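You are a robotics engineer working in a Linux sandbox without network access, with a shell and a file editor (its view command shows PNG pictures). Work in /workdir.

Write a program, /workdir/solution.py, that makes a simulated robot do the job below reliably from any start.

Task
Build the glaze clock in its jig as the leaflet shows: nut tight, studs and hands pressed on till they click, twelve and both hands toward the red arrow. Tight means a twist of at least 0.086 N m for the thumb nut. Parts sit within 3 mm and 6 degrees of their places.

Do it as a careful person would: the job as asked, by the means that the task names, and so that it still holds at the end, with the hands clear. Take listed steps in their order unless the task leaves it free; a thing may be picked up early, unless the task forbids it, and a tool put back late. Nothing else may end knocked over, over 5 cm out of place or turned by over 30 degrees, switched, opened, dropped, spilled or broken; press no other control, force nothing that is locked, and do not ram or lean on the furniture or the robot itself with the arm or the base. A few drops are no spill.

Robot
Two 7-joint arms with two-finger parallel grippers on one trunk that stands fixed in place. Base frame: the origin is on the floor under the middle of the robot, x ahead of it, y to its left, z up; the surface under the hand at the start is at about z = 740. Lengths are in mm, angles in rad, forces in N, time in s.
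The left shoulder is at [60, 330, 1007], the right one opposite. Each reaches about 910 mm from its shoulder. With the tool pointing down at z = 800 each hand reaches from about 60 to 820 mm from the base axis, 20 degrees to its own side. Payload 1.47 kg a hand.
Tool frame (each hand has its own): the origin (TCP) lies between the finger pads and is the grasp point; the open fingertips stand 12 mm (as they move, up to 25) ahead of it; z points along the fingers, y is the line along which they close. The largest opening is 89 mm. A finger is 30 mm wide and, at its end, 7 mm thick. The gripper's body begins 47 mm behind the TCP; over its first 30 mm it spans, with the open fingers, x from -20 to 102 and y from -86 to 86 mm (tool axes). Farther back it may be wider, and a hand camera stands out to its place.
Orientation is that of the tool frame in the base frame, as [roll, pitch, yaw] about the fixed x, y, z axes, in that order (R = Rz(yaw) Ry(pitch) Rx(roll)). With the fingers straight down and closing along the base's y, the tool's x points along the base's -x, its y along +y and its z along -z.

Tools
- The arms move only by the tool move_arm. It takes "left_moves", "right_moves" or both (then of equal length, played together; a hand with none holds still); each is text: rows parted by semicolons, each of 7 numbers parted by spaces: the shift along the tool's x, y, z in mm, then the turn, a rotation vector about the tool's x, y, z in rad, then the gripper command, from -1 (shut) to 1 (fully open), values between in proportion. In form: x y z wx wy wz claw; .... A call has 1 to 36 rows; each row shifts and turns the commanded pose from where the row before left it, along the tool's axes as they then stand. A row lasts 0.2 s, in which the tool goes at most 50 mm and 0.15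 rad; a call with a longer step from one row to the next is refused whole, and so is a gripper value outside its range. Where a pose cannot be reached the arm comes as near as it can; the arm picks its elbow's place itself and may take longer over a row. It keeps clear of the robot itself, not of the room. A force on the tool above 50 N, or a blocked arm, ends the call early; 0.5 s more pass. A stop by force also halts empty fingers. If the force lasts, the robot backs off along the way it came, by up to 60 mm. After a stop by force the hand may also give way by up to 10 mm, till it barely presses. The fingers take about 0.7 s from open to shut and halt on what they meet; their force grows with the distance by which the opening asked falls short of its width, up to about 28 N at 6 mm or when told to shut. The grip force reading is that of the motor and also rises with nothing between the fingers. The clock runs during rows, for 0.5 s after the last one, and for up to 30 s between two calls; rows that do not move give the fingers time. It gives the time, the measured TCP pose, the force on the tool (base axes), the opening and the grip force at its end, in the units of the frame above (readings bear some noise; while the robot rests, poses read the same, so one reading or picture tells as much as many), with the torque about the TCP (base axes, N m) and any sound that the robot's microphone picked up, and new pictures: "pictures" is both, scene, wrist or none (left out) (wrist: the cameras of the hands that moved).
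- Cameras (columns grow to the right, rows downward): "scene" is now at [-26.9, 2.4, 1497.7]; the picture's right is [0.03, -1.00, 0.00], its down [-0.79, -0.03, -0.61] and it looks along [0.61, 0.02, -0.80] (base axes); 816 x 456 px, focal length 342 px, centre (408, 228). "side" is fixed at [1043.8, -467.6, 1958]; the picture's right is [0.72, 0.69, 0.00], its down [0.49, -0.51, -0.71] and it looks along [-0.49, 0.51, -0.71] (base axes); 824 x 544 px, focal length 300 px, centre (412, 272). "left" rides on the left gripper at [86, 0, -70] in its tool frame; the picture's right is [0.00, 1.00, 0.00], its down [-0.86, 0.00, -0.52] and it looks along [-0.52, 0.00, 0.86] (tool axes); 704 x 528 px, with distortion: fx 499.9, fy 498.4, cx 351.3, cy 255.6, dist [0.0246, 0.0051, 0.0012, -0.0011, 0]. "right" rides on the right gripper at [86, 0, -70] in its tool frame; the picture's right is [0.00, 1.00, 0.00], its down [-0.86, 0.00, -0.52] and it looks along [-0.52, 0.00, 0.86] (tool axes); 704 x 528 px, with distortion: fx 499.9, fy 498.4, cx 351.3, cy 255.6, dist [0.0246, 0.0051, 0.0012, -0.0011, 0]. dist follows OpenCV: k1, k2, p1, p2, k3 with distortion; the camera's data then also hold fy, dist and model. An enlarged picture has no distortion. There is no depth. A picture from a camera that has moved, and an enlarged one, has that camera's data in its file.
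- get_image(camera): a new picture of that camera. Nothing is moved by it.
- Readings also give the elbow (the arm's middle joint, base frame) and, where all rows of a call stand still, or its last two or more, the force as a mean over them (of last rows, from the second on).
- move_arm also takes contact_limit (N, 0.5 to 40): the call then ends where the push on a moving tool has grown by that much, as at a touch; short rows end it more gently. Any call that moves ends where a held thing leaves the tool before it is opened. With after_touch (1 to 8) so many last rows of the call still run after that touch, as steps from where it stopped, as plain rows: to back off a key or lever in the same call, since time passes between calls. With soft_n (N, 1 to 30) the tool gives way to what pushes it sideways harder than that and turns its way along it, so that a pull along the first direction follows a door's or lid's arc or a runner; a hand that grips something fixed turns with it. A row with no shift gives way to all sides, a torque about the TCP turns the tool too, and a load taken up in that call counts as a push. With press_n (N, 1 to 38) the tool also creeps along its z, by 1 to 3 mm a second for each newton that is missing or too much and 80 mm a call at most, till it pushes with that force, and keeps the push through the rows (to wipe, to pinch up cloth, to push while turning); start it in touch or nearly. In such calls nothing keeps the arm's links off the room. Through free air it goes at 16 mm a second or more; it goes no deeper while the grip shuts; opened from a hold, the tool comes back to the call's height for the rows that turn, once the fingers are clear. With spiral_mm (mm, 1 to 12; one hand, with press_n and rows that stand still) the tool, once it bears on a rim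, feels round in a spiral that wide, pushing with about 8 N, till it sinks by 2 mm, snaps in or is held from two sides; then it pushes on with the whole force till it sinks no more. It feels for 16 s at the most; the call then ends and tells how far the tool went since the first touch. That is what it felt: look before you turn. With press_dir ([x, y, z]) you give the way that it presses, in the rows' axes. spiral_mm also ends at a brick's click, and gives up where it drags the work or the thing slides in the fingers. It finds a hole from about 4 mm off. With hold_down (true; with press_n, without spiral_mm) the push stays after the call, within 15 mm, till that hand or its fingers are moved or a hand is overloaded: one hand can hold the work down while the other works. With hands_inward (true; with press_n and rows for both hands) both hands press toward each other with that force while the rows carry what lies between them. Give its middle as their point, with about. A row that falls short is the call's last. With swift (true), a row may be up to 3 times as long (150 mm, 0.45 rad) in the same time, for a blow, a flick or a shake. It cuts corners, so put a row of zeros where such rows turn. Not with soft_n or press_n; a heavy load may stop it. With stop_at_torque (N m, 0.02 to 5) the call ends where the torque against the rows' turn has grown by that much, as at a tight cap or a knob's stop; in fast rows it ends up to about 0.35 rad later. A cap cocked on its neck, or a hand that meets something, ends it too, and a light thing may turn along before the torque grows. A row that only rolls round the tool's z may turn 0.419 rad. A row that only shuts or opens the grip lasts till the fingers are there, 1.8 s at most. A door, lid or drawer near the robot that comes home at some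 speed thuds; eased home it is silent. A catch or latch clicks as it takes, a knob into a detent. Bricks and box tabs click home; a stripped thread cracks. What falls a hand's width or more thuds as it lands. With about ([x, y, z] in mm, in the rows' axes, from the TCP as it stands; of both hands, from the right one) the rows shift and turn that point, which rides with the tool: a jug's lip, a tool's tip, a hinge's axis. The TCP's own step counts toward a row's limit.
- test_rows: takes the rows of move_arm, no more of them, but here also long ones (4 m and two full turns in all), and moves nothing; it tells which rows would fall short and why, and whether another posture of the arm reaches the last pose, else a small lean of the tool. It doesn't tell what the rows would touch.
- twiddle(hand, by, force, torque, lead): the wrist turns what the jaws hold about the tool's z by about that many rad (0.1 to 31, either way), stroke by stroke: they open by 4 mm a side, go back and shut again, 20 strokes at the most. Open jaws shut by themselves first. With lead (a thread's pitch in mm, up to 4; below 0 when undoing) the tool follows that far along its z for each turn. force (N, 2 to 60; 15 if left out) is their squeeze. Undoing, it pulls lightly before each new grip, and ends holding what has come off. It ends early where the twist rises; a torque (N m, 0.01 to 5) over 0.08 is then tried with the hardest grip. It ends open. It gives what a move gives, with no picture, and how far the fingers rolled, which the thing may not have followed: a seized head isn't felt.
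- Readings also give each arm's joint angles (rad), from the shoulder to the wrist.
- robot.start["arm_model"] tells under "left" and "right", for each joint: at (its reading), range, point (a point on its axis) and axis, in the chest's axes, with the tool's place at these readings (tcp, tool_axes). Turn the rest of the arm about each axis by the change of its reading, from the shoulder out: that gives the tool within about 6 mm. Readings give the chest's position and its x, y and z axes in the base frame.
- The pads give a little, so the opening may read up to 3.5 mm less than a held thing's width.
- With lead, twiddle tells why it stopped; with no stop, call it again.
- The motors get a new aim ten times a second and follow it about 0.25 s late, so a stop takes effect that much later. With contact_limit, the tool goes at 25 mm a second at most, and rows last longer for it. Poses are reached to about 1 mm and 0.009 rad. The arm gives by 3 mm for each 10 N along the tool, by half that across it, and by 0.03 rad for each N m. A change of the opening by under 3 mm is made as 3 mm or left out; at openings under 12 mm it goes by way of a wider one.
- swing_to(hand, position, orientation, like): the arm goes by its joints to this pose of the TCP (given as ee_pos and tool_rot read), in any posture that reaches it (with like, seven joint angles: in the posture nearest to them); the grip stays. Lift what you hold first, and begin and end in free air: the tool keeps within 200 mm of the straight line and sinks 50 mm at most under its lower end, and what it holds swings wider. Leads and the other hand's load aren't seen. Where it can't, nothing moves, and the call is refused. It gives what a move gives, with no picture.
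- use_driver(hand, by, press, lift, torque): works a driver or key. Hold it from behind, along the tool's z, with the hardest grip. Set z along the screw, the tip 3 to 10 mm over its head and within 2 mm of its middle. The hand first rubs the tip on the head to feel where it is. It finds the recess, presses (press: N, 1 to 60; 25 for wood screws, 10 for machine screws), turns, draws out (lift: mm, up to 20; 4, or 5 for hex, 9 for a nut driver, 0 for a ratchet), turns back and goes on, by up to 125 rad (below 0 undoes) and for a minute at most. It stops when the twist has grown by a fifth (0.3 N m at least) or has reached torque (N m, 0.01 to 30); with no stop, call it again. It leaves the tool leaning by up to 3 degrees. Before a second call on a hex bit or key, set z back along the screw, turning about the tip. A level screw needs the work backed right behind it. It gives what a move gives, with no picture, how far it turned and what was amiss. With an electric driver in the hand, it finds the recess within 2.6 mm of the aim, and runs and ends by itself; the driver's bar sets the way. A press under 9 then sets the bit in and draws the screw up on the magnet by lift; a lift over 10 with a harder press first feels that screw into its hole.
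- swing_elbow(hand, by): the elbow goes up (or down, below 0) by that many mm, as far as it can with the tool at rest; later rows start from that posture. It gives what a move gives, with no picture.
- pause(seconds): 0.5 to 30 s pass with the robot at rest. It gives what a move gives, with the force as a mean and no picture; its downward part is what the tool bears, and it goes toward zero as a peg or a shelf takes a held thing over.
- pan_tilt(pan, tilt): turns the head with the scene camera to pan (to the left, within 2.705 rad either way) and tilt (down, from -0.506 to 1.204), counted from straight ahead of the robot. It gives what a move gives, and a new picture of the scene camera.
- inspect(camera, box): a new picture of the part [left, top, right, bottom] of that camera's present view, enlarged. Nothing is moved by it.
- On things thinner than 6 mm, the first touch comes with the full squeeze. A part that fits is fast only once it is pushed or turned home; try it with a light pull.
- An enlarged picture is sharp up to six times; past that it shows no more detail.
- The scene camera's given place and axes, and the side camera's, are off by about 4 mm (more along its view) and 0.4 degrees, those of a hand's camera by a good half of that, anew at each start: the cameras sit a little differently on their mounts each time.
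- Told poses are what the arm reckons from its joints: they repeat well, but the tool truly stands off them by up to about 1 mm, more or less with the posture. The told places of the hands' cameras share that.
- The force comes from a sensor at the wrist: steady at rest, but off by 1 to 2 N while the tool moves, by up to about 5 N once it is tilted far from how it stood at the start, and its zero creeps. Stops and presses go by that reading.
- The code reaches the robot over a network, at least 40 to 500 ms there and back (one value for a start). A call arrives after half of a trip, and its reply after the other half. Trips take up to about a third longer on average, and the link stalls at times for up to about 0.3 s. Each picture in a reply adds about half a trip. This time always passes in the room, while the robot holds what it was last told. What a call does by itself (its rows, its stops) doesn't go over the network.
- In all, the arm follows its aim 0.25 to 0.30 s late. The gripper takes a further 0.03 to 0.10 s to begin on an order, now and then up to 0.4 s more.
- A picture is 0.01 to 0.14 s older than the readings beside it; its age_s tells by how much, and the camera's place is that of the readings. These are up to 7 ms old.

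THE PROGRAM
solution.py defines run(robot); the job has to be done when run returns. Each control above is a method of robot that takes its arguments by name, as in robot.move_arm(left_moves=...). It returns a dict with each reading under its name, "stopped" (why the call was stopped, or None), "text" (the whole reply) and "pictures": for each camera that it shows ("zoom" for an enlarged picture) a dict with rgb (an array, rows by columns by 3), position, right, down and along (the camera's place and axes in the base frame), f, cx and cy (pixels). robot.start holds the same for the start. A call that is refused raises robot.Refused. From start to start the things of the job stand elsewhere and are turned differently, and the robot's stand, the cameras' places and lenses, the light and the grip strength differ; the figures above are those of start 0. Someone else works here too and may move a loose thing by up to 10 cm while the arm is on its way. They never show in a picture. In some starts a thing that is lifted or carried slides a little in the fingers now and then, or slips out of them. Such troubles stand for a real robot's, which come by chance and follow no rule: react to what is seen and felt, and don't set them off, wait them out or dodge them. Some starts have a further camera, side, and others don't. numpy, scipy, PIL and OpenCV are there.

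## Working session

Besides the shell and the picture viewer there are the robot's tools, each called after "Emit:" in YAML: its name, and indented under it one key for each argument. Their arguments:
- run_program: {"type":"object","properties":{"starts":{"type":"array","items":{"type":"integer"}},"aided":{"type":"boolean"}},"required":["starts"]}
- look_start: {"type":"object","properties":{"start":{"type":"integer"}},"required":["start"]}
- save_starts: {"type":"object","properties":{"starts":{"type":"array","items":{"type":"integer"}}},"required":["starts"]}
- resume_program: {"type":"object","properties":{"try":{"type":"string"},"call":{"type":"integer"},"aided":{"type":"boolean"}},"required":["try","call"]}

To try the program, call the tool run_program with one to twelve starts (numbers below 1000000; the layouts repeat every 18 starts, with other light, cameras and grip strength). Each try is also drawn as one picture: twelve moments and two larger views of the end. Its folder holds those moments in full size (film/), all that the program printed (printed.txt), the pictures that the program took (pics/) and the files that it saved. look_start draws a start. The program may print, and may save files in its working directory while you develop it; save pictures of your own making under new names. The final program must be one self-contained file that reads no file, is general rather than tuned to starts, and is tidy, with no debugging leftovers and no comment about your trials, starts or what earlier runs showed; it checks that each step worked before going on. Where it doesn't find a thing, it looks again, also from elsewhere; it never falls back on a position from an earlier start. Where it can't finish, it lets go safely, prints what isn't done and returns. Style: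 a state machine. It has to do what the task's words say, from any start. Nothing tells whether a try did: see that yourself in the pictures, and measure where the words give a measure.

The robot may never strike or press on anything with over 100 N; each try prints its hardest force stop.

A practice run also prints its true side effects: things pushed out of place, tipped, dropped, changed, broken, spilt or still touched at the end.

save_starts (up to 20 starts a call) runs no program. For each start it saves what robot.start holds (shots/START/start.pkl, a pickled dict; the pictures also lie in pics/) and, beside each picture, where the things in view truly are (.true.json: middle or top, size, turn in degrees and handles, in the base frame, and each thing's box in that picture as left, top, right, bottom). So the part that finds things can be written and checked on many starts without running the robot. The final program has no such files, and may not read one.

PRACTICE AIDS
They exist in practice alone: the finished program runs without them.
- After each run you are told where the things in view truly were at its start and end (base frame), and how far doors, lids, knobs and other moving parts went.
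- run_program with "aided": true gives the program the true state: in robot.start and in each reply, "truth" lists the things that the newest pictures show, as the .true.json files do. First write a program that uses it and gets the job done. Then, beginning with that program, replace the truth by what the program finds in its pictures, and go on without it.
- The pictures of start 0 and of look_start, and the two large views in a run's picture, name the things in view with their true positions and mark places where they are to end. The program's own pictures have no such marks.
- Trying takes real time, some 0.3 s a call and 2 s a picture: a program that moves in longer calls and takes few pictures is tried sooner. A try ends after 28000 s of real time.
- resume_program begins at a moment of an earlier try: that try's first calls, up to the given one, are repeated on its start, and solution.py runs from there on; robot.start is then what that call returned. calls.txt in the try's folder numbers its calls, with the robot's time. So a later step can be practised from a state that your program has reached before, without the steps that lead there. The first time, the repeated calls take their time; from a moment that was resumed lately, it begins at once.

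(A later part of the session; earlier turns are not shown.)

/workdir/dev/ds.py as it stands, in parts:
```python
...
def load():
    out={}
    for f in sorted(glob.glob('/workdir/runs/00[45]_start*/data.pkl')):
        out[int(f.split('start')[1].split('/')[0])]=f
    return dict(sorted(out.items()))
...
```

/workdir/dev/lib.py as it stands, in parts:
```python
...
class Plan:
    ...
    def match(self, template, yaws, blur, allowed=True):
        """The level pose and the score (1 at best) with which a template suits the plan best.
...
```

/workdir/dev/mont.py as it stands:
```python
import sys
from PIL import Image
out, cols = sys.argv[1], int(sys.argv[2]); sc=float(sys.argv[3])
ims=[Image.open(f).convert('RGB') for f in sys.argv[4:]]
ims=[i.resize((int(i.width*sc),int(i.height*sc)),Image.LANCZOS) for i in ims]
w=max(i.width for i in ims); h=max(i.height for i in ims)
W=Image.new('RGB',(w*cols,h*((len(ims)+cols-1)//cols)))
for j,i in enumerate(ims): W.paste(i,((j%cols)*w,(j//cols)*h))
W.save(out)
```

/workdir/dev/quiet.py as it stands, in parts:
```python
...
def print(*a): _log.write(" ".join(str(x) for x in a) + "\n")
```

```bash
cd /workdir && sed -n 425,480p runs/016_start64/log.txt | cut -c1-230; echo ......; sed -n 130,180p runs/016_start65/log.txt | cut -c1-230; sed -n 268,280p runs/016_start65/log.txt | cut -c1-250
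```

```text
   590.8 l move1  p[613.4, 22.6, 804.1] w19.2 F[0.4, 0.2, 0.0] q[-0.3, 0.3, 0.9] e44 
   591.6 l move1  p[612.3, 22.3, 846.0] w19.2 F[-0.1, -0.2, -0.3] q[-0.4, 0.3, 1.0] e41 
== CHECK_PART orange stud
   593.0 l move1  p[613.2, 22.6, 854.4] w50.0 F[0.2, 0.2, 0.6] q[-0.4, 0.3, 1.0] e41 
      face shift [-0.1   0.04 -0.03] share 0.87/132 yaw 0.017
      shaft [ 0.71 -0.88  0.  ] share 0.98/45
n041_check_orange_stud share 0.68/56 at [618.5  19.9 773.8]
      sits [-0.04  0.13 -0.29] 0.000
== NEXT_PART orange stud
== LOCATE yellow stud
   596.3 l move12  p[299.3, 419.6, 960.1] w50.0 F[0.2, 0.1, 0.4] q[-0.6, -0.4, 1.3] e154 
   599.2 r move11  p[680.3, -163.5, 822.1] w88.8 F[0.4, 0.2, 0.4] q[0.1, -0.1, 0.4] e17 
   600.0 r move1  p[680.3, -164.3, 820.1] w88.8 F[0.0, 0.4, -0.3] q[0.1, -0.1, 0.4] e17 
      saw yellow stud [ 723.2 -153.5  748. ] axis [-0.99 -0.16 -0.03] merit 0.96 score 1.52
      saw purple stud [ 707.2 -124.3  748. ] axis [-0.54  0.84 -0.03] merit 0.97 score 1.53
n042_located_yellow_stud at [ 723.2 -153.5  748. ]
== TAKE_STUD yellow stud
      grip for yellow stud cost 4.3 -> 4.7 room 4.0 left slide 0.0 width 15.9 gap 9 lean 0.75 roll 0.80
   605.0 r move12  p[300.4, -421.0, 959.3] w88.8 F[0.0, 0.0, -0.3] q[-0.1, -0.1, 1.2] e22 
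   609.7 l move16  p[710.7, -155.3, 821.4] w53.3 F[0.2, -0.1, 0.5] q[-0.2, -0.6, 0.8] e9 
   610.7 l move1  p[710.5, -154.7, 801.1] w53.3 F[-0.1, 0.1, -0.1] q[-0.2, -0.6, 0.8] e9 
n043_take_yellow_stud share 0.70/71 at [ 724.1 -153.1  748. ]
      moved by [0.92 0.33 0.  ]
   613.0 l move1  p[710.5, -154.8, 800.4] w25.2 F[0.0, 0.1, 0.5] q[-0.2, -0.6, 0.8] e9 
   614.0 l move1  p[711.6, -155.4, 791.9] w25.2 F[0.1, -0.3, 1.1] q[-0.2, -0.6, 0.8] e8 
   616.2 l move7 {'contact_limit': 5.0} p[711.0, -155.5, 770.8] w25.2 F[0.4, -0.3, 0.9] q[-0.2, -0.6, 0.7] e7 
   617.7 l move1  p[711.2, -155.2, 770.3] w15.9 F[0.0, -0.2, 0.6] q[-0.2, -0.6, 0.7] e7 
   622.8 l move23  p[444.1, -357.7, 820.8] w15.9 F[0.4, 0.4, 0.1] q[0.1, -0.5, 0.7] e12 left hand out of reach, approached as far as the arm can: row 21 (row 21: the arm would meet the other arm; short by 15.0 mm and 0.035 rad)
   623.7 l move1  p[444.5, -357.5, 821.2] w15.9 F[0.3, 0.0, 0.1] q[0.1, -0.5, 0.7] e12 
   624.5 l move2  p[444.5, -357.4, 821.1] w15.9 F[0.2, 0.1, 0.2] q[0.1, -0.5, 0.7] e12 left hand out of reach, approached as far as the arm can: row 1 (row 1: the arm would meet the other arm; short by 15.0 mm and 0.017 rad)
   625.4 l move1  p[444.5, -357.4, 821.2] w15.9 F[-0.1, 0.1, 0.2] q[0.1, -0.5, 0.7] e12 
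   626.3 l move2  p[444.5, -357.4, 821.2] w15.9 F[0.1, 0.1, 0.1] q[0.1, -0.5, 0.7] e12 left hand out of reach, approached as far as the arm can: row 1 (row 1: the arm would meet the other arm; short by 15.0 mm and 0.017 rad)
   627.1 l move1  p[444.5, -357.4, 821.2] w15.9 F[0.2, 0.2, 0.2] q[0.1, -0.5, 0.7] e12 
   628.0 l move2  p[444.5, -357.4, 821.2] w15.9 F[0.0, 0.0, 0.2] q[0.1, -0.5, 0.7] e12 left hand out of reach, approached as far as the arm can: row 1 (row 1: the arm would meet the other arm; short by 15.0 mm and 0.017 rad)
!! the left arm fell short of its goal
== RECOVER yellow stud
   628.9 l move2  p[444.8, -357.4, 823.3] w15.9 F[-0.1, 0.5, 0.1] q[0.1, -0.5, 0.7] e12 left hand out of reach, approached as far as the arm can: row 1 (row 1: the arm would meet the other arm; short by 19.0 mm and 0.0 rad)
   630.0 l move3  p[444.9, -357.5, 823.3] w15.9 F[0.0, 0.4, 0.6] q[0.1, -0.5, 0.7] e11 left hand out of reach, approached as far as the arm can: row 1 (row 1: the arm would meet the other arm; short by 15.0 mm and 0.0 rad)
   631.0 l move1  p[444.9, -357.5, 823.3] w15.9 F[-0.1, 0.4, 0.2] q[0.1, -0.5, 0.7] e11 
   631.9 l move2  p[444.9, -357.5, 823.3] w15.5 F[0.1, 0.5, 0.3] q[0.1, -0.5, 0.7] e11 left hand out of reach, approached as far as the arm can: row 1 (row 1: the arm would meet the other arm; short by 16.0 mm and 0.0 rad)
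   632.8 l move1  p[444.9, -357.5, 823.3] w15.5 F[0.3, 0.4, 0.1] q[0.1, -0.5, 0.7] e11 
   633.6 l move2  p[444.9, -357.5, 823.3] w15.5 F[0.2, 0.3, -0.1] q[0.1, -0.5, 0.7] e11 left hand out of reach, approached as far as the arm can: row 1 (row 1: the arm would meet the other arm; short by 16.0 mm and 0.0 rad)
   634.5 l move1  p[444.9, -357.5, 823.3] w15.5 F[0.0, 0.3, 0.0] q[0.1, -0.5, 0.7] e11 
   635.4 l move2  p[444.9, -357.5, 823.3] w15.5 F[-0.1, 0.5, 0.4] q[0.1, -0.5, 0.7] e11 left hand out of reach, approached as far as the arm can: row 1 (row 1: the arm would meet the other arm; short by 16.0 mm and 0.0 rad)
!! the left arm fell short of its goal
== RECOVER yellow stud
   636.2 l move2  p[444.9, -357.5, 823.3] w15.5 F[-0.1, 0.4, 0.2] q[0.1, -0.5, 0.7] e11 left hand out of reach, approached as far as the arm can: row 1 (row 1: the arm would meet the other arm; short by 20.0 mm and 0.0 rad)
   637.4 l move3  p[444.9, -357.5, 823.3] w15.5 F[0.1, 0.4, 0.0] q[0.1, -0.5, 0.7] e11 left hand out of reach, approached as far as the arm can: row 1 (row 1: the arm would meet the other arm; short by 15.0 mm and 0.0 rad)
   638.3 l move1  p[444.9, -357.5, 823.3] w15.5 F[-0.1, 0.6, 0.1] q[0.1, -0.5, 0.7] e11 
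   639.1 l move2  p[444.9, -357.5, 823.3] w15.5 F[0.1, 0.4, 0.0] q[0.1, -0.5, 0.7] e11 left hand out of reach, approached as far as the arm can: row 1 (row 1: the arm would meet the other arm; short by 16.0 mm and 0.0 rad)
   640.0 l move1  p[444.9, -357.5, 823.3] w15.5 F[0.2, 0.4, -0.1] q[0.1, -0.5, 0.7] e11 
   640.9 l move2  p[444.9, -357.5, 823.3] w15.5 F[-0.2, 0.4, 0.2] q[0.1, -0.5, 0.7] e11 left hand out of reach, approached as far as the arm can: row 1 (row 1: the arm would meet the other arm; short by 16.0 mm and 0.0 rad)
   641.7 l move1  p[444.9, -357.5, 823.3] w15.5 F[0.1, 0.2, 0.1] q[0.1, -0.5, 0.7] e11 
   642.6 l move2  p[444.8, -357.5, 823.3] w15.5 F[0.1, 0.4, -0.2] q[0.1, -0.5, 0.7] e12 left hand out of reach, approached as far as the arm can: row 1 (row 1: the arm would meet the other arm; short by 16.0 mm and 0.0 rad)
!! the left arm fell short of its goal
== RECOVER yellow stud
......
   97.4 r move20  p[361.8, 153.5, 788.3] w15.7 F[0.0, -0.1, -0.1] q[0.4, -0.3, 0.8] e51 
   99.7 r move8 {'contact_limit': 3} p[362.2, 153.2, 766.6] w15.7 F[0.2, -0.2, -0.1] q[0.4, -0.3, 0.8] e53 
   100.8 r move1  p[362.2, 153.1, 766.7] w24.1 F[0.2, 0.0, 0.0] q[0.4, -0.3, 0.8] e53 
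   101.8 r move1  p[361.4, 153.7, 812.8] w24.1 F[0.2, -0.1, -0.1] q[0.4, -0.3, 0.8] e49 
== NEXT_PART blue stud
== LOCATE pink stud
   104.8 r move8  p[405.1, -58.4, 834.7] w88.9 F[0.1, 0.2, -0.1] q[0.5, 0.0, 0.2] e2 
      saw red stud [357.7  34.4 748. ] axis [-0.27 -0.96 -0.03] merit 0.95 score 1.68
      saw yellow stud [372.4 -68.2 748. ] axis [ 0.06 -1.   -0.03] merit 0.95 score 1.55
      saw teal stud [382.7 -36.3 748. ] axis [ 0.19  0.98 -0.03] merit 0.85 score 1.61
      saw pink stud [435.2 -36.5 755.1] axis [-0.11 -0.09 -0.99] merit 0.79 score 1.40
n012_located_pink_stud at [435.2 -36.5 755.1]
== TAKE_STUD pink stud
      grip for pink stud cost 0.9 -> 3.1 room 2.8 right slide 0.0 width 16.7 gap 9 lean 0.00 roll -2.31
   112.3 r move20  p[434.2, -46.2, 796.4] w53.9 F[0.0, -0.4, 0.1] q[0.3, -0.1, 0.6] e22 
n013_take_pink_stud share 0.58/71 at [435.8 -34.7 755.1]
      moved by [0.56 1.82 0.  ]
   113.7 r move1  p[434.2, -46.2, 796.6] w25.9 F[0.3, -0.2, -0.2] q[0.3, -0.1, 0.6] e22 
   114.6 r move1  p[434.6, -44.5, 786.5] w25.9 F[0.0, -0.2, 0.1] q[0.3, -0.2, 0.6] e25 
   116.7 r move7 {'contact_limit': 5.0} p[434.7, -44.5, 767.0] w25.9 F[0.3, 0.0, -0.2] q[0.3, -0.2, 0.6] e27 
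   118.2 r move1  p[434.7, -44.1, 767.3] w15.7 F[0.2, 0.3, 0.5] q[0.3, -0.2, 0.6] e28 
   122.5 r move22  p[360.0, 182.3, 822.7] w15.7 F[-0.1, -0.4, -0.7] q[0.3, -1.1, 1.1] e32 right hand out of reach, approached as far as the arm can: row 18 (row 18: the arm would meet the other arm; short by 8.0 mm and 0.052 rad)
   123.4 r move1  p[360.0, 182.2, 822.9] w15.7 F[0.0, -0.3, -0.3] q[0.3, -1.1, 1.1] e32 
   124.3 r move3  p[360.0, 182.2, 822.8] w15.7 F[0.1, -0.4, -0.3] q[0.3, -1.1, 1.1] e32 right hand out of reach, approached as far as the arm can: row 1 (row 1: the arm would meet the other arm; short by 18.0 mm and 0.087 rad)
   125.2 r move1  p[360.0, 182.2, 822.8] w15.7 F[0.0, -0.4, -0.3] q[0.3, -1.1, 1.1] e32 
   126.0 r move3  p[360.0, 182.2, 822.8] w15.7 F[0.1, -0.3, -0.3] q[0.3, -1.1, 1.1] e32 right hand out of reach, approached as far as the arm can: row 1 (row 1: the arm would meet the other arm; short by 18.0 mm and 0.087 rad)
   126.9 r move1  p[360.0, 182.2, 822.8] w15.7 F[0.0, -0.5, -0.3] q[0.3, -1.1, 1.1] e32 
   127.8 r move3  p[360.0, 182.2, 822.8] w15.7 F[0.0, -0.3, -0.3] q[0.3, -1.1, 1.1] e32 right hand out of reach, approached as far as the arm can: row 1 (row 1: the arm would meet the other arm; short by 18.0 mm and 0.087 rad)
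!! the right arm fell short of its goal
== RECOVER pink stud
   128.9 r move2  p[359.9, 181.8, 862.1] w15.7 F[0.2, -0.7, -0.6] q[0.3, -1.1, 1.1] e30 
   130.0 r move5  p[358.7, 187.0, 858.6] w15.7 F[-0.1, -0.6, -0.4] q[0.3, -1.1, 1.2] e29 right hand out of reach, approached as far as the arm can: row 1 (row 1: the arm would meet the other arm; short by 13.0 mm and 0.07 rad)
   130.9 r move1  p[358.6, 186.8, 858.6] w15.7 F[-0.2, -0.5, -0.4] q[0.3, -1.1, 1.2] e30 
   131.8 r move4  p[358.6, 186.8, 858.6] w15.7 F[-0.2, -0.5, -0.5] q[0.3, -1.1, 1.2] e30 right hand out of reach, approached as far as the arm can: row 1 (row 1: the arm would meet the other arm; short by 19.0 mm and 0.07 rad)
   132.7 r move1  p[358.7, 186.8, 858.6] w15.7 F[-0.2, -0.5, -0.4] q[0.3, -1.1, 1.2] e30 
   133.5 r move4  p[358.6, 186.8, 858.6] w15.7 F[-0.1, -0.5, -0.5] q[0.3, -1.1, 1.2] e30 right hand out of reach, approached as far as the arm can: row 1 (row 1: the arm would meet the other arm; short by 19.0 mm and 0.07 rad)
   134.4 r move1  p[358.6, 186.8, 858.6] w15.7 F[-0.2, -0.4, -0.5] q[0.3, -1.1, 1.2] e30 
   135.3 r move4  p[358.7, 186.8, 858.6] w15.7 F[0.0, -0.6, -0.5] q[0.3, -1.1, 1.2] e30 right hand out of reach, approached as far as the arm can: row 1 (row 1: the arm would meet the other arm; short by 19.0 mm and 0.07 rad)
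!! the right arm fell short of its goal
== RECOVER pink stud
   137.2 r move2  p[358.2, 186.7, 897.4] w15.7 F[-0.1, -0.4, -0.5] q[0.3, -1.0, 1.2] e27 
   139.0 r move7  p[356.0, 194.2, 882.5] w15.7 F[0.1, -0.4, -0.3] q[0.3, -1.1, 1.2] e28 right hand out of reach, approached as far as the arm can: row 2 (row 2: the arm would meet the other arm; short by 16.0 mm and 0.052 rad)
   139.9 r move1  p[356.1, 194.1, 882.3] w15.7 F[0.1, -0.4, -0.2] q[0.3, -1.1, 1.2] e28 
   140.8 r move5  p[355.8, 194.1, 881.2] w15.7 F[0.2, -0.5, -0.1] q[0.3, -1.1, 1.2] e28 right hand out of reach, approached as far as the arm can: row 1 (row 1: the arm would meet the other arm; short by 18.0 mm and 0.035 rad)
   141.6 r move1  p[355.8, 194.0, 881.3] w15.7 F[0.2, -0.5, -0.2] q[0.3, -1.1, 1.2] e28 
   142.5 r move5  p[355.8, 194.0, 881.3] w15.7 F[0.3, -0.5, -0.2] q[0.3, -1.1, 1.2] e28 right hand out of reach, approached as far as the arm can: row 1 (row 1: the arm would meet the other arm; short by 19.0 mm and 0.035 rad)
   143.4 r move1  p[355.8, 194.0, 881.3] w15.7 F[0.3, -0.6, -0.2] q[0.3, -1.1, 1.2] e28 
   144.2 r move5  p[355.8, 194.0, 881.3] w15.7 F[0.2, -0.5, 0.0] q[0.3, -1.1, 1.2] e28 right hand out of reach, approached as far as the arm can: row 1 (row 1: the arm would meet the other arm; short by 19.0 mm and 0.035 rad)
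!! the right arm fell short of its goal
== RECOVER pink stud
   145.3 r move2  p[355.6, 194.1, 921.1] w15.7 F[0.1, -0.6, -0.4] q[0.3, -1.0, 1.2] e26 
   207.1 r move6  p[353.3, 201.2, 896.7] w15.7 F[0.0, -0.7, -0.3] q[0.3, -1.1, 1.2] e27 right hand out of reach, approached as far as the arm can: row 1 (row 1: the arm would meet the other arm; short by 18.0 mm and 0.052 rad)
!! the right arm fell short of its goal
== PUT_DOWN pink stud
   215.0 r move36 {'contact_limit': 3} p[353.3, 201.2, 896.7] w15.7 F[0.1, -0.7, -0.4] q[0.3, -1.1, 1.2] e27 
   219.1 r move17 {'contact_limit': 3} p[353.3, 201.2, 896.7] w15.7 F[0.1, -0.8, -0.4] q[0.3, -1.1, 1.2] e27 
   220.1 r move1  p[353.3, 201.2, 896.7] w29.0 F[0.0, -0.8, -0.3] q[0.3, -1.1, 1.2] e27 heard: thud
   221.0 r move1  p[353.5, 200.9, 940.7] w29.0 F[-0.1, -0.8, -1.0] q[0.3, -1.1, 1.2] e25 
```

```bash
cd /workdir && ls shots/*/pics/*side.png | wc -l && python dev/mont.py /tmp/m.png 2 0.9 $(ls shots/*/pics/*side.png | head -4) && cat runs/016_start57/calls.txt | sed -n '1,3p' | cut -c1-200; grep -n twiddle runs/016_start57/calls.txt | cut -c1-160; grep -n pause runs/016_start57/calls.txt | cut -c1-160
```

```text
18
1 3.8 s swing_to
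2 7.6 s swing_to
3 7.7 s get_image
96:96 180.6 s twiddle
98:98 229.3 s twiddle
100:100 278.2 s twiddle
102:102 298.6 s twiddle
586:586 1063.7 s pause
```

View /tmp/m.png

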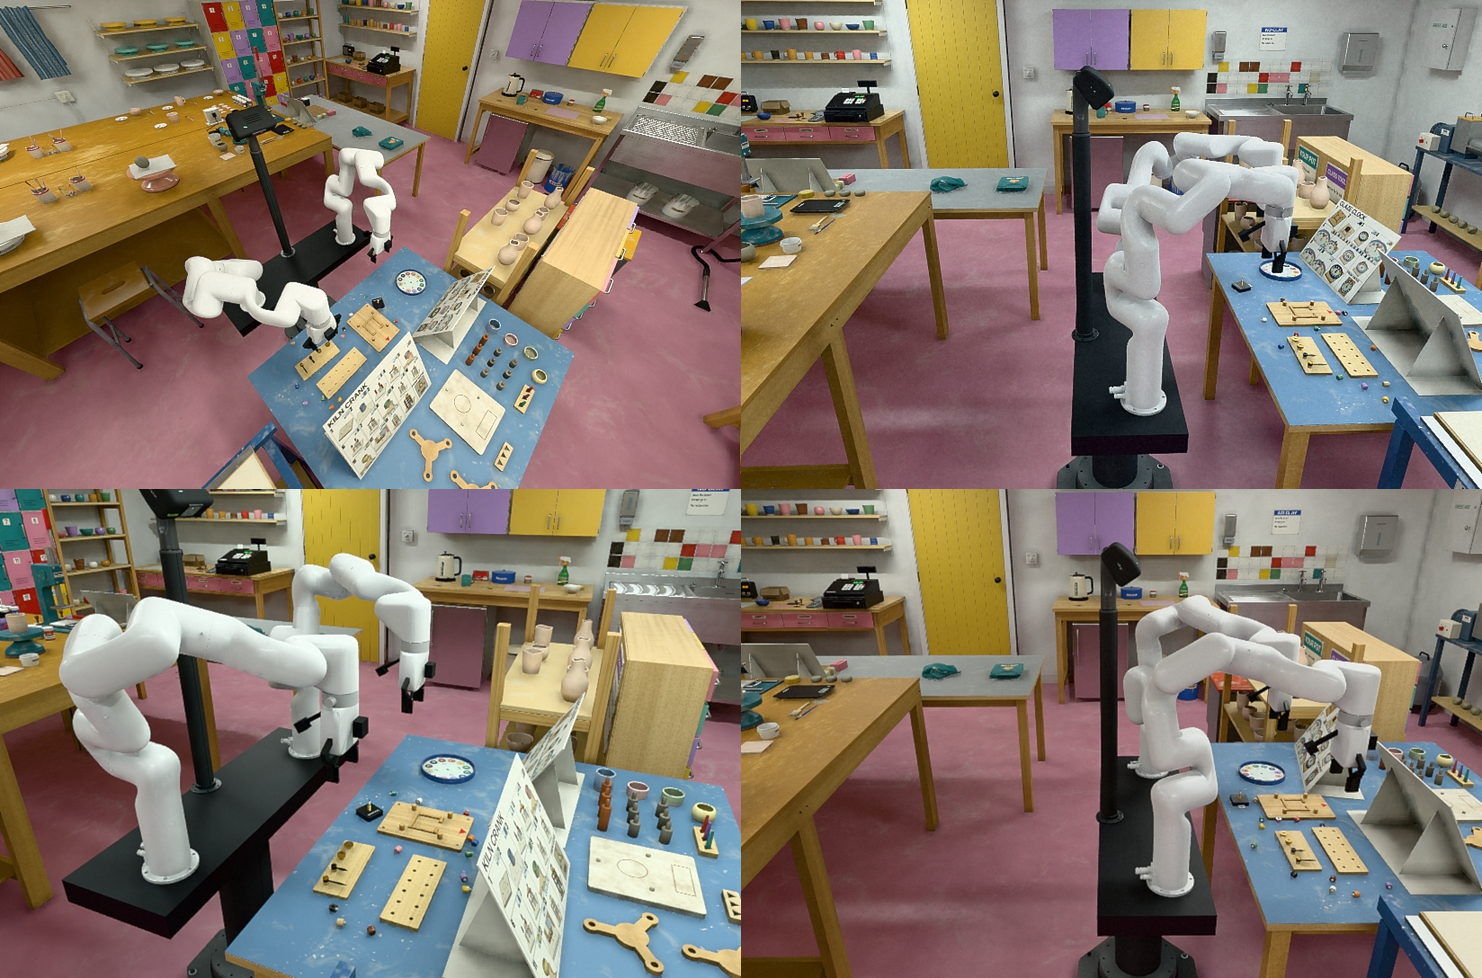

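```bash
cd /workdir && cp solution.py dev/solution_016.py && cat > dev/x_torque.py <<'EOF'
import numpy as np
from scipy.spatial.transform import Rotation as R
def run(robot):
    S = "left"
    def yaw(r): return R.from_euler("xyz", r[S + "_tool_rot"]).as_euler("zyx")[0]
    def truth():
        r = robot.get_image(camera=S)
        r2 = robot.get_image(camera="scene")
        out = {}
        for t in list(r.get("truth", [])) + list(r2.get("truth", [])):
            if any(k in t["name"] for k in ("nut", "movement", "face", "washer", "jig")):
                out[t["name"]] = {k: v for k, v in t.items() if k in ("turn", "turn_deg", "yaw", "middle", "turned")} or t
        return out
    print(truth())
    r = robot.pause(seconds=1); y0 = yaw(r); t0 = r[S + "_wrist_torque"][2]
    print("t0", r[S + "_wrist_torque"], r[S + "_ee_pos"], r[S + "_width"])
    r = robot.move_arm(left_moves="0 0 0 0 0 0 -1")
    print("shut", r[S + "_wrist_torque"], r[S + "_width"], r[S + "_grip_force"])
    for lim in (0.05, 0.086, 0.1, 0.13, 0.16, 0.2):
        r = robot.move_arm(left_moves="; ".join(["0 0 0 0 0 0.01 -1"] * 30), stop_at_torque=lim)
        print(lim, "roll %.3f" % (yaw(r) - y0), r[S + "_wrist_torque"], r["stopped"])
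        r = robot.pause(seconds=2)
        print("    later", r[S + "_wrist_torque"], truth())
EOF
cp dev/x_torque.py solution.py; python - <<'EOF'
import json,glob
d=json.load(open(glob.glob('/workdir/shots/0/pics/*scene.true.json')[0]))
print(str(d)[:600])
EOF
```

```text
{'time_s': 0.0, 'things': [{'name': 'clock movement', 'centre': [555.0, 107.0, 765.0], 'size': [56.0, 74.0, 50.0], 'yaw': -121.0, 'tilt': 0, 'foot_top_z': [740.0, 790.0], 'box': [362, 215, 389, 239]}, {'name': 'clock face', 'centre': [586.0, 340.0, 750.0], 'size': [172.0, 172.0, 20.0], 'yaw': 55.0, 'tilt': 0, 'foot_top_z': [740.0, 760.0], 'box': [265, 190, 328, 240]}, {'name': 'brass washer', 'centre': [530.0, -213.0, 759.0], 'size': [24.0, 24.0, 2.0], 'yaw': -95.0, 'tilt': 0, 'foot_top_z': [758.0, 760.0], 'box': [490, 228, 500, 236]}, {'name': 'thumb nut', 'centre': [526.0, -259.0, 762.0], 's
```

Emit:
resume_program:
  try: "016_start57"
  call: 102
  aided: true

```text
start 57: the program ran to its end; ended at 359 s after 28 calls; force stops 0; side effects: none; picture: runs/017_start57/film.png
truly, at the start (base frame, mm): clock movement middle [395.0, 215.0, 765.0], turned 12.0 degrees; clock face middle [582.0, 185.0, 750.0], turned -99.0 degrees; brass washer middle [475.0, -176.0, 759.0], turned -90.0 degrees; thumb nut middle [475.0, -222.0, 762.0], turned -90.0 degrees; hour stud middle [617.0, -452.0, 748.0], turned 44.0 degrees; hour stud middle [350.0, -374.0, 748.0], turned 147.0 degrees; hour stud middle [563.0, -379.0, 748.0], turned 60.0 degrees; hour stud middle [697.0, -3.0, 748.0], turned 139.0 degrees; hour stud middle [555.0, -208.0, 748.0], turned -145.0 degrees; hour stud middle [660.0, -429.0, 748.0], turned -28.0 degrees; hour stud middle [417.0, -364.0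, 748.0], turned -26.0 degrees; hour stud middle [385.0, -179.0, 748.0], turned 17.0 degrees; hour stud middle [433.0, -124.0, 748.0], turned 137.0 degrees; hour stud middle [488.0, -110.0, 748.0], turned 24.0 degrees; hour stud middle [722.0, -252.0, 748.0], turned 106.0 degrees; hour stud middle [372.0, -106.0, 748.0], turned -29.0 degrees
truly, at the end (base frame, mm): clock movement middle [574.0, 0.0, 777.0], turned -89.0 degrees; clock face middle [565.0, 0.0, 778.0], turned -91.0 degrees; brass washer middle [565.0, 0.0, 775.0], turned -81.0 degrees; thumb nut middle [565.0, 0.0, 780.0], turned -79.0 degrees; hour stud middle [617.0, -452.0, 748.0], turned 44.0 degrees; hour stud middle [350.0, -374.0, 748.0], turned 147.0 degrees; hour stud middle [563.0, -379.0, 748.0], turned 60.0 degrees; hour stud middle [555.0, -208.0, 748.0], turned -145.0 degrees; hour stud middle [417.0, -364.0, 748.0], turned -26.0 degrees; hour stud middle [385.0, -179.0, 748.0], turned 17.0 degrees; hour stud middle [433.0, -124.0, 748.0], turned 137.0 degrees; hour stud middle [488.0, -110.0, 748.0], turned 24.0 degrees; hour stud middle [372.0, -106.0, 748.0], turned -29.0 degrees; hour hand middle [489.0, -268.0, 762.0], turned -90.0 degrees; minute hand middle [497.0, -314.0, 764.0], turned -90.0 degrees; stud board middle [615.0, -245.0, 746.0], turned -90.0 degrees
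{'clock movement': {'yaw': -89.0}, 'clock face': {'yaw': -91.0}, 'brass washer': {'yaw': -81.0}, 'thumb nut': {'yaw': -79.0}, 'minute hand': {'yaw': -90.0}}
t0 [-0.05, 0.1, 0.0] [300.4, 419.9, 959.6] 88.7
shut [-0.04, 0.1, 0.0] 0.0 19.7
0.05 roll 0.296 [-0.05, 0.07, 0.01] None
    later [-0.04, 0.08, 0.02] {'clock movement': {'yaw': -89.0}, 'clock face': {'yaw': -91.0}, 'thumb nut': {'yaw': -79.0}, 'minute hand': {'yaw': -90.0}}
0.086 roll 0.597 [-0.04, 0.09, 0.01] None
    later [-0.05, 0.1, 0.01] {'clock movement': {'yaw': -89.0}, 'clock face': {'yaw': -91.0}, 'thumb nut': {'yaw': -79.0}, 'minute hand': {'yaw': -90.0}}
0.1 roll 0.891 [-0.05, 0.06, 0.01] None
    later [-0.04, 0.07, 0.01] {'clock movement': {'yaw': -89.0}, 'clock face': {'yaw': -91.0}, 'thumb nut': {'yaw': -79.0}, 'minute hand': {'yaw': -90.0}}
0.13 roll 1.194 [-0.04, 0.04, 0.0] None
    later [-0.05, 0.06, 0.01] {'clock movement': {'yaw': -89.0}, 'clock face': {'yaw': -91.0}, 'thumb nut': {'yaw': -79.0}, 'minute hand': {'yaw': -90.0}}
0.16 roll 1.488 [-0.04, 0.08, 0.01] None
    later [-0.04, 0.08, 0.01] {'clock movement': {'yaw': -89.0}, 'clock face': {'yaw': -91.0}, 'thumb nut': {'yaw': -79.0}, 'minute hand': {'yaw': -90.0}}
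0.2 roll 1.790 [-0.06, 0.07, 0.01] None
    later [-0.07, 0.05, 0.02] {'clock movement': {'yaw': -89.0}, 'clock face': {'yaw': -91.0}, 'thumb nut': {'yaw': -79.0}, 'minute hand': {'yaw': -90.0}}
```

```bash
cd /workdir && sed -i 's/S = "left"/S = "right"/; s/left_moves/right_moves/g; s/print("    later", r\[S + "_wrist_torque"\], truth())/print("    later", r[S + "_wrist_torque"], {k[-4:]: v["yaw"] for k, v in truth().items()})/' dev/x_torque.py && cp dev/x_torque.py solution.py; grep -n twid runs/016_start57/log.txt | cut -c1-260
```

```text
191:   180.6 r twid {'by': 12.566370614359172, 'force': 15, 'torque': 0.13, 'lead': 1.0} p[563.4, -1.3, 802.7] w29.6 F[-0.1, -0.2, -0.3] q[-0.3, 0.3, 0.9] e43 fingers rolled: 12.566 | strokes: 5
193:   229.3 r twid {'by': 12.566370614359172, 'force': 15, 'torque': 0.13, 'lead': 1.0} p[564.1, -0.8, 803.1] w29.6 F[0.1, -0.2, -0.7] q[-0.4, 0.3, 0.9] e49 fingers rolled: 12.566 | strokes: 5
195:   278.2 r twid {'by': 12.566370614359172, 'force': 15, 'torque': 0.13, 'lead': 1.0} p[564.4, -0.8, 803.2] w29.6 F[-0.1, -0.4, -0.4] q[-0.4, 0.3, 0.9] e52 fingers rolled: 12.566 | strokes: 5
197:   298.6 r twid {'by': 12.566370614359172, 'force': 15, 'torque': 0.13, 'lead': 1.0} p[564.6, -0.5, 804.6] w30.4 F[0.1, -0.5, -0.5] q[0.1, -0.1, 0.9] e15 fingers rolled: 0.297 | strokes: 2 | stopped: the twist at the wrist rose to the torque asked for
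```

Emit:
resume_program:
  try: "016_start57"
  call: 102
  aided: true

```text
start 57: the program ran to its end; ended at 332 s after 28 calls; force stops 0; side effects: clock nut is still touched; picture: runs/018_start57/film.png
truly, at the start (base frame, mm): clock movement middle [395.0, 215.0, 765.0], turned 12.0 degrees; clock face middle [582.0, 185.0, 750.0], turned -99.0 degrees; brass washer middle [475.0, -176.0, 759.0], turned -90.0 degrees; thumb nut middle [475.0, -222.0, 762.0], turned -90.0 degrees; hour stud middle [617.0, -452.0, 748.0], turned 44.0 degrees; hour stud middle [350.0, -374.0, 748.0], turned 147.0 degrees; hour stud middle [563.0, -379.0, 748.0], turned 60.0 degrees; hour stud middle [697.0, -3.0, 748.0], turned 139.0 degrees; hour stud middle [555.0, -208.0, 748.0], turned -145.0 degrees; hour stud middle [660.0, -429.0, 748.0], turned -28.0 degrees; hour stud middle [417.0, -364.0, 748.0], turned -26.0 degrees; hour stud middle [385.0, -179.0, 748.0], turned 17.0 degrees; hour stud middle [433.0, -124.0, 748.0], turned 137.0 degrees; hour stud middle [488.0, -110.0, 748.0], turned 24.0 degrees; hour stud middle [722.0, -252.0, 748.0], turned 106.0 degrees; hour stud middle [372.0, -106.0, 748.0], turned -29.0 degrees
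truly, at the end (base frame, mm): clock movement middle [574.0, -1.0, 777.0], turned -92.0 degrees; clock face middle [565.0, -1.0, 778.0], turned -93.0 degrees; brass washer middle [565.0, -1.0, 775.0], turned -84.0 degrees; thumb nut middle [565.0, 0.0, 780.0], turned -89.0 degrees; hour stud middle [617.0, -452.0, 748.0], turned 44.0 degrees; hour stud middle [350.0, -374.0, 748.0], turned 147.0 degrees; hour stud middle [563.0, -379.0, 748.0], turned 60.0 degrees; hour stud middle [555.0, -208.0, 748.0], turned -145.0 degrees; hour stud middle [417.0, -364.0, 748.0], turned -26.0 degrees; hour stud middle [385.0, -179.0, 748.0], turned 17.0 degrees; hour stud middle [433.0, -124.0, 748.0], turned 137.0 degrees; hour stud middle [488.0, -110.0, 748.0], turned 24.0 degrees; hour stud middle [372.0, -106.0, 748.0], turned -29.0 degrees; hour hand middle [489.0, -268.0, 762.0], turned -90.0 degrees; minute hand middle [497.0, -314.0, 764.0], turned -90.0 degrees; stud board middle [615.0, -245.0, 746.0], turned -90.0 degrees
{'clock movement': {'yaw': -89.0}, 'clock face': {'yaw': -91.0}, 'brass washer': {'yaw': -81.0}, 'thumb nut': {'yaw': -79.0}, 'minute hand': {'yaw': -90.0}}
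t0 [0.1, 0.01, 0.01] [564.6, -0.5, 804.6] 30.4
shut [0.1, 0.01, 0.01] 19.2 28.0
0.05 roll 0.035 [0.08, 0.0, -0.02] stopped in row 5 (right hand): the torque grew by the amount asked; the commanded pose is now the measured one
    later [0.06, -0.02, 0.01] {'ment': -91.0, 'face': -93.0, 'sher': -83.0, ' nut': -81.0, 'hand': -90.0}
0.086 roll 0.053 [0.06, 0.03, -0.02] stopped in row 3 (right hand): the torque grew by the amount asked; the commanded pose is now the measured one
    later [0.07, 0.05, 0.0] {'ment': -92.0, 'face': -93.0, 'sher': -83.0, ' nut': -82.0, 'hand': -90.0}
0.1 roll 0.056 [0.06, 0.03, -0.01] stopped in row 3 (right hand): the torque grew by the amount asked; the commanded pose is now the measured one
    later [0.08, 0.05, 0.0] {'ment': -92.0, 'face': -93.0, 'sher': -83.0, ' nut': -82.0, 'hand': -90.0}
0.13 roll 0.067 [0.05, 0.04, -0.02] stopped in row 3 (right hand): the torque grew by the amount asked; the commanded pose is now the measured one
    later [0.04, 0.01, 0.0] {'ment': -92.0, 'face': -93.0, 'sher': -83.0, ' nut': -83.0, 'hand': -90.0}
0.16 roll 0.103 [0.11, 0.0, -0.02] stopped in row 6 (right hand): the torque grew by the amount asked; the commanded pose is now the measured one
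    later [0.09, -0.01, 0.0] {'ment': -91.0, 'face': -93.0, 'sher': -83.0, ' nut': -84.0, 'hand': -90.0}
0.2 roll 0.207 [0.06, -0.02, 0.02] stopped in row 12 (right hand): the torque grew by the amount asked; the commanded pose is now the measured one
    later [0.07, 0.0, 0.02] {'ment': -92.0, 'face': -93.0, 'sher': -84.0, ' nut': -89.0, 'hand': -90.0}
```

```bash
cd /workdir && python - <<'EOF'
import glob,re
for d in sorted(glob.glob('runs/016_*')+glob.glob('runs/012_*')):
    st='';out=[]
    for l in open(d+'/log.txt'):
        if l.startswith('== '): st=l[3:].strip()
        if 'face shift' in l: out.append((st,float(l.split()[-1])))
    def f(key): 
        v=[y for s,y in out if s==key]; return '%.3f'%v[-1] if v else '-'
    ys=[y for s,y in out if 'stud' in s]
    print(d[5:], 'nut set',f('SET_ON nut'),'tight',f('CHECK_PART nut'),'studs %.3f..%.3f'%(min(ys),max(ys)) if ys else '', 'end %.3f'%out[-1][1] if out else '')
EOF
sed -n 618,690p runs/016_start58/log.txt | cut -c1-200
```

```text
012_start39 nut set 0.004 tight 0.008 studs 0.001..0.015 end 0.003
012_start45 nut set 0.007 tight 0.021 studs 0.001..0.022 end 0.012
012_start48 nut set 0.006 tight 0.025 studs 0.020..0.032 end 0.014
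012_start50 nut set 0.003 tight 0.002 studs 0.003..0.010 end -0.006
012_start51 nut set 0.002 tight 0.003 studs -0.031..0.015 end -0.016
012_start52 nut set -0.000 tight -0.015 studs -0.029..-0.008 end -0.021
012_start53 nut set -0.022 tight -0.038 studs -0.034..-0.013 end -0.033
012_start54 nut set 0.002 tight 0.009 studs -0.017..0.006 end -0.019
016_start57 nut set -0.002 tight -0.011 studs -0.023..0.009 end -0.034
016_start58 nut set 0.002 tight -0.019 studs -0.019..0.008 end -0.028
016_start59 nut set -0.005 tight -0.026 studs -0.038..-0.011 end -0.067
016_start60 nut set -0.000 tight 0.013 studs 0.005..0.021 end -0.029
016_start61 nut set -0.005 tight -0.010 studs -0.014..-0.004 end -0.048
016_start63 nut set 0.001 tight -0.025 studs -0.037..0.002 end -0.039
016_start64 nut set -0.002 tight 0.012 studs 0.003..0.017 end 0.017
016_start65 nut set - tight -  
016_start66 nut set 0.004 tight -0.025 studs -0.028..-0.004 end -0.035
016_start67 nut set -0.003 tight 0.006 studs 0.000..0.008 end -0.040
016_start68 nut set 0.004 tight 0.019 studs 0.006..0.023 end -0.008
016_start69 nut set 0.001 tight 0.008 studs 0.006..0.019 end -0.015
== NEXT_PART blue stud
== LOCATE blue stud
   779.7 r move5  p[612.3, -308.6, 828.0] w88.8 F[-0.2, 0.5, -0.7] q[0.5, -0.4, 0.3] e48 
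      saw blue stud [ 653.4 -310.   748. ] axis [-1.    0.07 -0.03] merit 0.82 score 1.51
n055_located_blue_stud at [ 653.4 -310.   748. ]
== TAKE_STUD blue stud
      grip for blue stud cost -6.0 -> -6.0 room 7.3 right slide 3.6 width 6.8 gap 5 lean 0.00 roll -0.11
   782.1 r move5  p[668.4, -310.8, 796.5] w40.5 F[-0.3, -0.3, -0.4] q[0.4, -0.4, 0.9] e56 
n056_take_blue_stud share 0.88/73 at [ 653.3 -309.8  748. ]
      moved by [-0.06  0.18  0.  ]
   783.7 r move1  p[668.4, -311.0, 797.0] w12.5 F[-0.3, -0.3, -0.6] q[0.4, -0.4, 0.9] e57 
   784.6 r move1  p[672.5, -311.4, 787.5] w12.5 F[-0.2, 0.0, -0.2] q[0.4, -0.4, 0.9] e57 
   786.7 r move7 {'contact_limit': 5.0} p[672.4, -310.7, 767.0] w12.5 F[-0.3, -0.5, -0.3] q[0.4, -0.4, 0.9] e62 
   787.8 r move2 {'contact_limit': 5.0} p[668.6, -310.6, 767.1] w12.5 F[-0.5, -0.4, -0.4] q[0.4, -0.4, 0.9] e63 
   789.3 r move1  p[668.6, -310.5, 767.1] w6.5 F[-0.4, -0.3, -0.4] q[0.4, -0.4, 0.9] e63 
== HAND_OVER blue stud
   794.1 r move20  p[634.4, -61.2, 824.7] w6.5 F[-0.2, -0.4, -1.4] q[0.7, 0.5, 0.7] e89 
   797.2 l move12  p[639.6, 41.4, 899.8] w44.0 F[-0.9, -0.4, 0.5] q[-0.7, 1.3, 1.2] e76 
   798.5 l move3  p[640.0, 5.9, 864.5] w44.0 F[-1.0, 0.0, 0.0] q[-0.6, 1.4, 1.2] e75 
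n057_offered_blue_stud share 1.00/57 at [635.7 -36.3 823.7]
      offer change [ 1.25 -0.74  0.79] [-0.038  0.007 -0.   ]
   800.2 l move1  p[642.1, -3.7, 853.7] w28.0 F[-1.0, -0.3, 0.1] q[-0.6, 1.4, 1.2] e76 
   801.9 l move5 {'contact_limit': 5.0} p[640.8, -14.7, 843.0] w28.0 F[-0.9, -0.5, 0.2] q[-0.6, 1.4, 1.2] e75 
   803.0 l move1  p[640.8, -14.5, 843.0] w15.2 F[-0.5, 0.2, 0.2] q[-0.6, 1.4, 1.2] e75 
   804.1 r move1  p[634.6, -61.4, 824.9] w16.0 F[-0.3, -0.8, -1.2] q[0.7, 0.5, 0.7] e88 
   805.2 l move2  p[641.4, 4.1, 860.4] w15.2 F[-1.2, -0.6, 0.1] q[-0.6, 1.4, 1.2] e75 
   806.3 r move2  p[633.8, -96.4, 859.8] w16.0 F[-0.4, 0.0, -1.1] q[0.7, 0.5, 0.8] e84 
== SET_ON blue stud
   810.1 r move15  p[300.2, -420.3, 960.0] w16.0 F[0.1, 0.1, -0.2] q[0.3, 0.3, 1.3] e88 
   813.0 l move11  p[617.8, 73.5, 822.8] w15.2 F[-0.1, -0.3, -0.3] q[-1.0, 0.8, 1.2] e130 
n058_held_blue_stud share 0.86/35 at [614.8  71.  795.5]
      held change [ 1.06  0.76 -2.23] [ 0.    -0.183 -0.   ]
!! the blue stud has turned too far in the fingers
== RECOVER blue stud
   814.7 l move2  p[618.2, 73.7, 862.5] w15.2 F[-0.2, -0.2, -0.2] q[-1.0, 0.8, 1.2] e124 
== SET_ON blue stud
   816.1 l move3  p[612.3, 70.8, 820.5] w15.2 F[-0.1, -0.5, -0.1] q[-1.1, 0.8, 1.0] e152 
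n059_held_blue_stud share 0.61/38 at [614.   70.5 794.2]
      held change [ 0.62  0.32 -1.12] [-0.    0.03 -0.  ]
!! the blue stud has turned too far in the fingers
== RECOVER blue stud
   817.9 l move2  p[611.5, 70.9, 861.7] w15.2 F[-0.1, -0.5, -0.3] q[-1.1, 0.7, 1.0] e147 
   822.3 l move18  p[505.9, 149.6, 791.1] w15.2 F[0.1, -0.2, 0.2] q[-0.8, 0.3, 1.1] e116 
   824.9 l move8 {'contact_limit': 3} p[505.3, 149.0, 771.9] w15.2 F[0.2, -0.3, 0.6] q[-0.8, 0.3, 1.0] e121 stopped in row 8 (left hand): the force on the tool changed by as much as was asked; the com
   826.0 l move1  p[505.3, 149.0, 771.9] w22.0 F[0.3, -0.4, 0.3] q[-0.8, 0.3, 1.0] e121 
   826.9 l move1  p[505.0, 149.5, 816.9] w22.0 F[0.0, -0.4, 0.0] q[-0.9, 0.2, 1.1] e113 
== NEXT_PART blue stud
== LOCATE blue stud
   830.8 l move16  p[298.6, 419.5, 959.7] w22.0 F[-0.3, -0.5, -0.4] q[-2.7, 0.4, 1.3] e125 
   835.2 l swin  p[300.0, 419.8, 960.0] w22.0 F[-0.4, -0.4, -0.1] q[-0.0, -0.0, 1.2] e2 
   839.6 r move18  p[504.5, 152.8, 835.0] w88.8 F[-0.7, -0.1, -0.5] q[0.8, -0.7, 1.2] e90 
   840.6 r move1  p[504.7, 152.5, 835.6] w88.8 F[-0.4, -0.2, -0.8] q[0.8, -0.7, 1.2] e90 
   841.5 r move1  p[506.1, 151.4, 836.5] w88.8 F[-0.7, 0.0, -0.6] q[0.8, -0.7, 1.2] e91 
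      saw blue stud [502.6 156.2 748. ] axis [ 0.3  -0.95 -0.03] merit 0.68 score 1.44
      saw black stud [500.6  77.1 748. ] axis [-0.56  0.83 -0.03] merit 0.83 score 1.61
n060_not_seen_blue_stud
== SEARCH blue stud
   847.0 r move18  p[300.8, -419.1, 960.0] w88.8 F[-0.7, 0.1, -0.5] q[0.4, 0.3, 1.3] e100 
   849.5 l move8  p[478.4, 168.5, 953.7] w88.8 F[-0.3, -0.3, -0.5] q[0.3, 0.1, 0.6] e25 
      saw blue stud [502.8 156.9 748. ] axis [ 0.29 -0.96 -0.03] merit 0.48 score 0.90
      saw purple stud [499.5  10.9 748. ] axis [ 0.72 -0.69 -0.03] merit 0.95 score 1.62
      saw white stud [602.8 220.8 748. ] axis [ 0.13  0.99 -0.03] merit 0.96 score 1.35
      saw black stud [500.8  77.8 748. ] axis [-0.6   0.8  -0.03] merit 0.90 score 1.27
n061_search_blue_stud
   852.6 l move3  p[517.3, 76.4, 954.0] w88.8 F[-0.4, -0.4, -0.5] q[0.4, 0.0, 0.6] e2 
      saw blue stud [503.  157.4 748. ] axis [ 0.28 -0.96 -0.03] merit 0.67 score 1.32
      saw purple stud [500.2  11.  748. ] axis [ 0.72 -0.69 -0.03] merit 0.95 score 1.57
      saw white stud [604.1 233.2 748. ] axis [-0.07 -1.   -0.03] merit 0.96 score 1.46
      saw black stud [501.  78. 748.] axis [-0.59  0.81 -0.03] merit 0.95 score 1.34
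n062_search_blue_stud at [503.  157.4 748. ]
   855.1 l move5  p[514.6, 277.7, 954.1] w88.8 F[-0.3, -0.4, -0.4] q[0.2, 0.1, 0.6] e13 
      saw blue stud [503.2 156.2 748. ] axis [ 0.48 -0.88 -0.03] merit 0.70 score 1.12
      saw white stud [603.1 232.2 748. ] axis [-0.02 -1.   -0.03] merit 0.95 score 1.48
```

```bash
cd /workdir && python - <<'EOF'
import glob,re,math
rows=[]
for d in sorted(glob.glob('runs/01[0-6]_*')):
    st='';best=None
    for i,l in enumerate(open(d+'/log.txt')):
        if l.startswith('== '): st=l[3:].strip()
        m=re.match(r'\s+\d+\.\d ([lr]) \S+ .*?p\[([^\]]*)\]',l)
        if m:
            p=[float(v) for v in m.group(2).split(',')]; s=1 if m.group(1)=='l' else -1
            dist=math.hypot(p[0]-300,p[1]+s*420)
            meet='other arm' in l
            if (dist<300 or meet): rows.append((round(dist),d[5:],st,m.group(1),round(p[2]),meet))
seen=set()
for r in sorted(rows):
    k=(r[1],r[2].split(' ',1)[-1],r[5])
    if k in seen: continue
    seen.add(k); print(r)
EOF
grep -l "meet the other" runs/0*/log.txt | tr '\n' ' '; grep -ho "(row [0-9]*: [a-z ]*" runs/01*/log.txt | sed 's/(row [0-9]*: //' | sort | uniq -c
```

```text
(157, '016_start64', 'TAKE_STUD yellow stud', 'l', 821, False)
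(157, '016_start64', 'TAKE_STUD yellow stud', 'l', 821, True)
(198, '011_start46', 'TAKE_STUD red stud', 'r', 766, False)
(207, '016_start64', 'TAKE_STUD red stud', 'r', 768, False)
(221, '011_start41', 'TAKE_STUD black stud', 'l', 766, False)
(225, '016_start65', 'PUT_DOWN pink stud', 'r', 897, False)
(225, '016_start65', 'RECOVER pink stud', 'r', 896, True)
(227, '011_start49', 'TAKE_STUD white stud', 'r', 767, False)
(227, '016_start59', 'LOCATE black stud', 'l', 828, False)
(229, '014_start38', 'TAKE_STUD orange stud', 'r', 767, False)
(232, '012_start53', 'TAKE_STUD pink stud', 'r', 767, False)
(232, '016_start67', 'TAKE_STUD white stud', 'r', 767, False)
(236, '010_start56', 'TAKE_STUD orange stud', 'r', 766, False)
(240, '011_start42', 'TAKE_STUD green stud', 'r', 767, False)
(241, '016_start60', 'TAKE_STUD green stud', 'r', 768, False)
(245, '016_start61', 'TAKE_STUD brown stud', 'r', 767, False)
(247, '014_start38', 'TAKE_STUD pink stud', 'r', 766, False)
(250, '014_start42', 'TAKE_STUD green stud', 'r', 769, False)
(251, '013_start38', 'TAKE_STUD teal stud', 'r', 767, False)
(255, '010_start43', 'TAKE_STUD orange stud', 'r', 787, False)
(255, '016_start59', 'LOCATE tan stud', 'l', 830, False)
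(256, '011_start41', 'TAKE_STUD tan stud', 'l', 798, False)
(257, '013_start43', 'TAKE_STUD brown stud', 'r', 767, False)
(262, '010_start56', 'TAKE_STUD yellow stud', 'r', 766, False)
(264, '011_start46', 'TAKE_STUD teal stud', 'r', 767, False)
(265, '013_start38', 'TAKE_STUD orange stud', 'r', 791, False)
(265, '016_start59', 'TAKE_STUD brown stud', 'l', 788, False)
(266, '011_start41', 'TAKE_STUD pink stud', 'l', 767, False)
(266, '016_start59', 'TAKE_STUD pink stud', 'l', 767, False)
(271, '013_start42', 'TAKE_FITTING washer', 'l', 806, False)
(272, '013_start43', 'TAKE_STUD orange stud', 'r', 768, False)
(272, '016_start63', 'TAKE_STUD orange stud', 'r', 767, False)
(273, '014_start47', 'TAKE_STUD blue stud', 'r', 797, False)
(273, '016_start65', 'TAKE_STUD blue stud', 'r', 813, False)
(274, '010_start43', 'TAKE_STUD white stud', 'r', 797, False)
(274, '012_start45', 'TAKE_STUD orange stud', 'r', 767, False)
(274, '014_start43', 'TAKE_STUD white stud', 'r', 797, False)
(274, '016_start61', 'TAKE_STUD white stud', 'r', 767, False)
(277, '012_start50', 'TAKE_STUD white stud', 'r', 787, False)
(278, '016_start68', 'TAKE_STUD white stud', 'r', 768, False)
(279, '014_start42', 'TAKE_STUD red stud', 'r', 797, False)
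(279, '016_start60', 'TAKE_STUD red stud', 'r', 768, False)
(280, '011_start42', 'TAKE_STUD red stud', 'r', 767, False)
(280, '014_start43', 'TAKE_STUD brown stud', 'r', 811, False)
(284, '011_start41', 'TAKE_STUD brown stud', 'l', 767, False)
(289, '010_start43', 'TAKE_STUD teal stud', 'r', 768, False)
(290, '014_start43', 'TAKE_STUD teal stud', 'r', 768, False)
(290, '016_start61', 'TAKE_STUD teal stud', 'r', 766, False)
(292, '010_start56', 'TAKE_STUD teal stud', 'r', 767, False)
(293, '011_start45', 'TAKE_STUD orange stud', 'r', 767, False)
runs/016_start64/log.txt runs/016_start65/log.txt      98 joint 
     41 the arm is stretched
    116 the arm would meet the other arm
```

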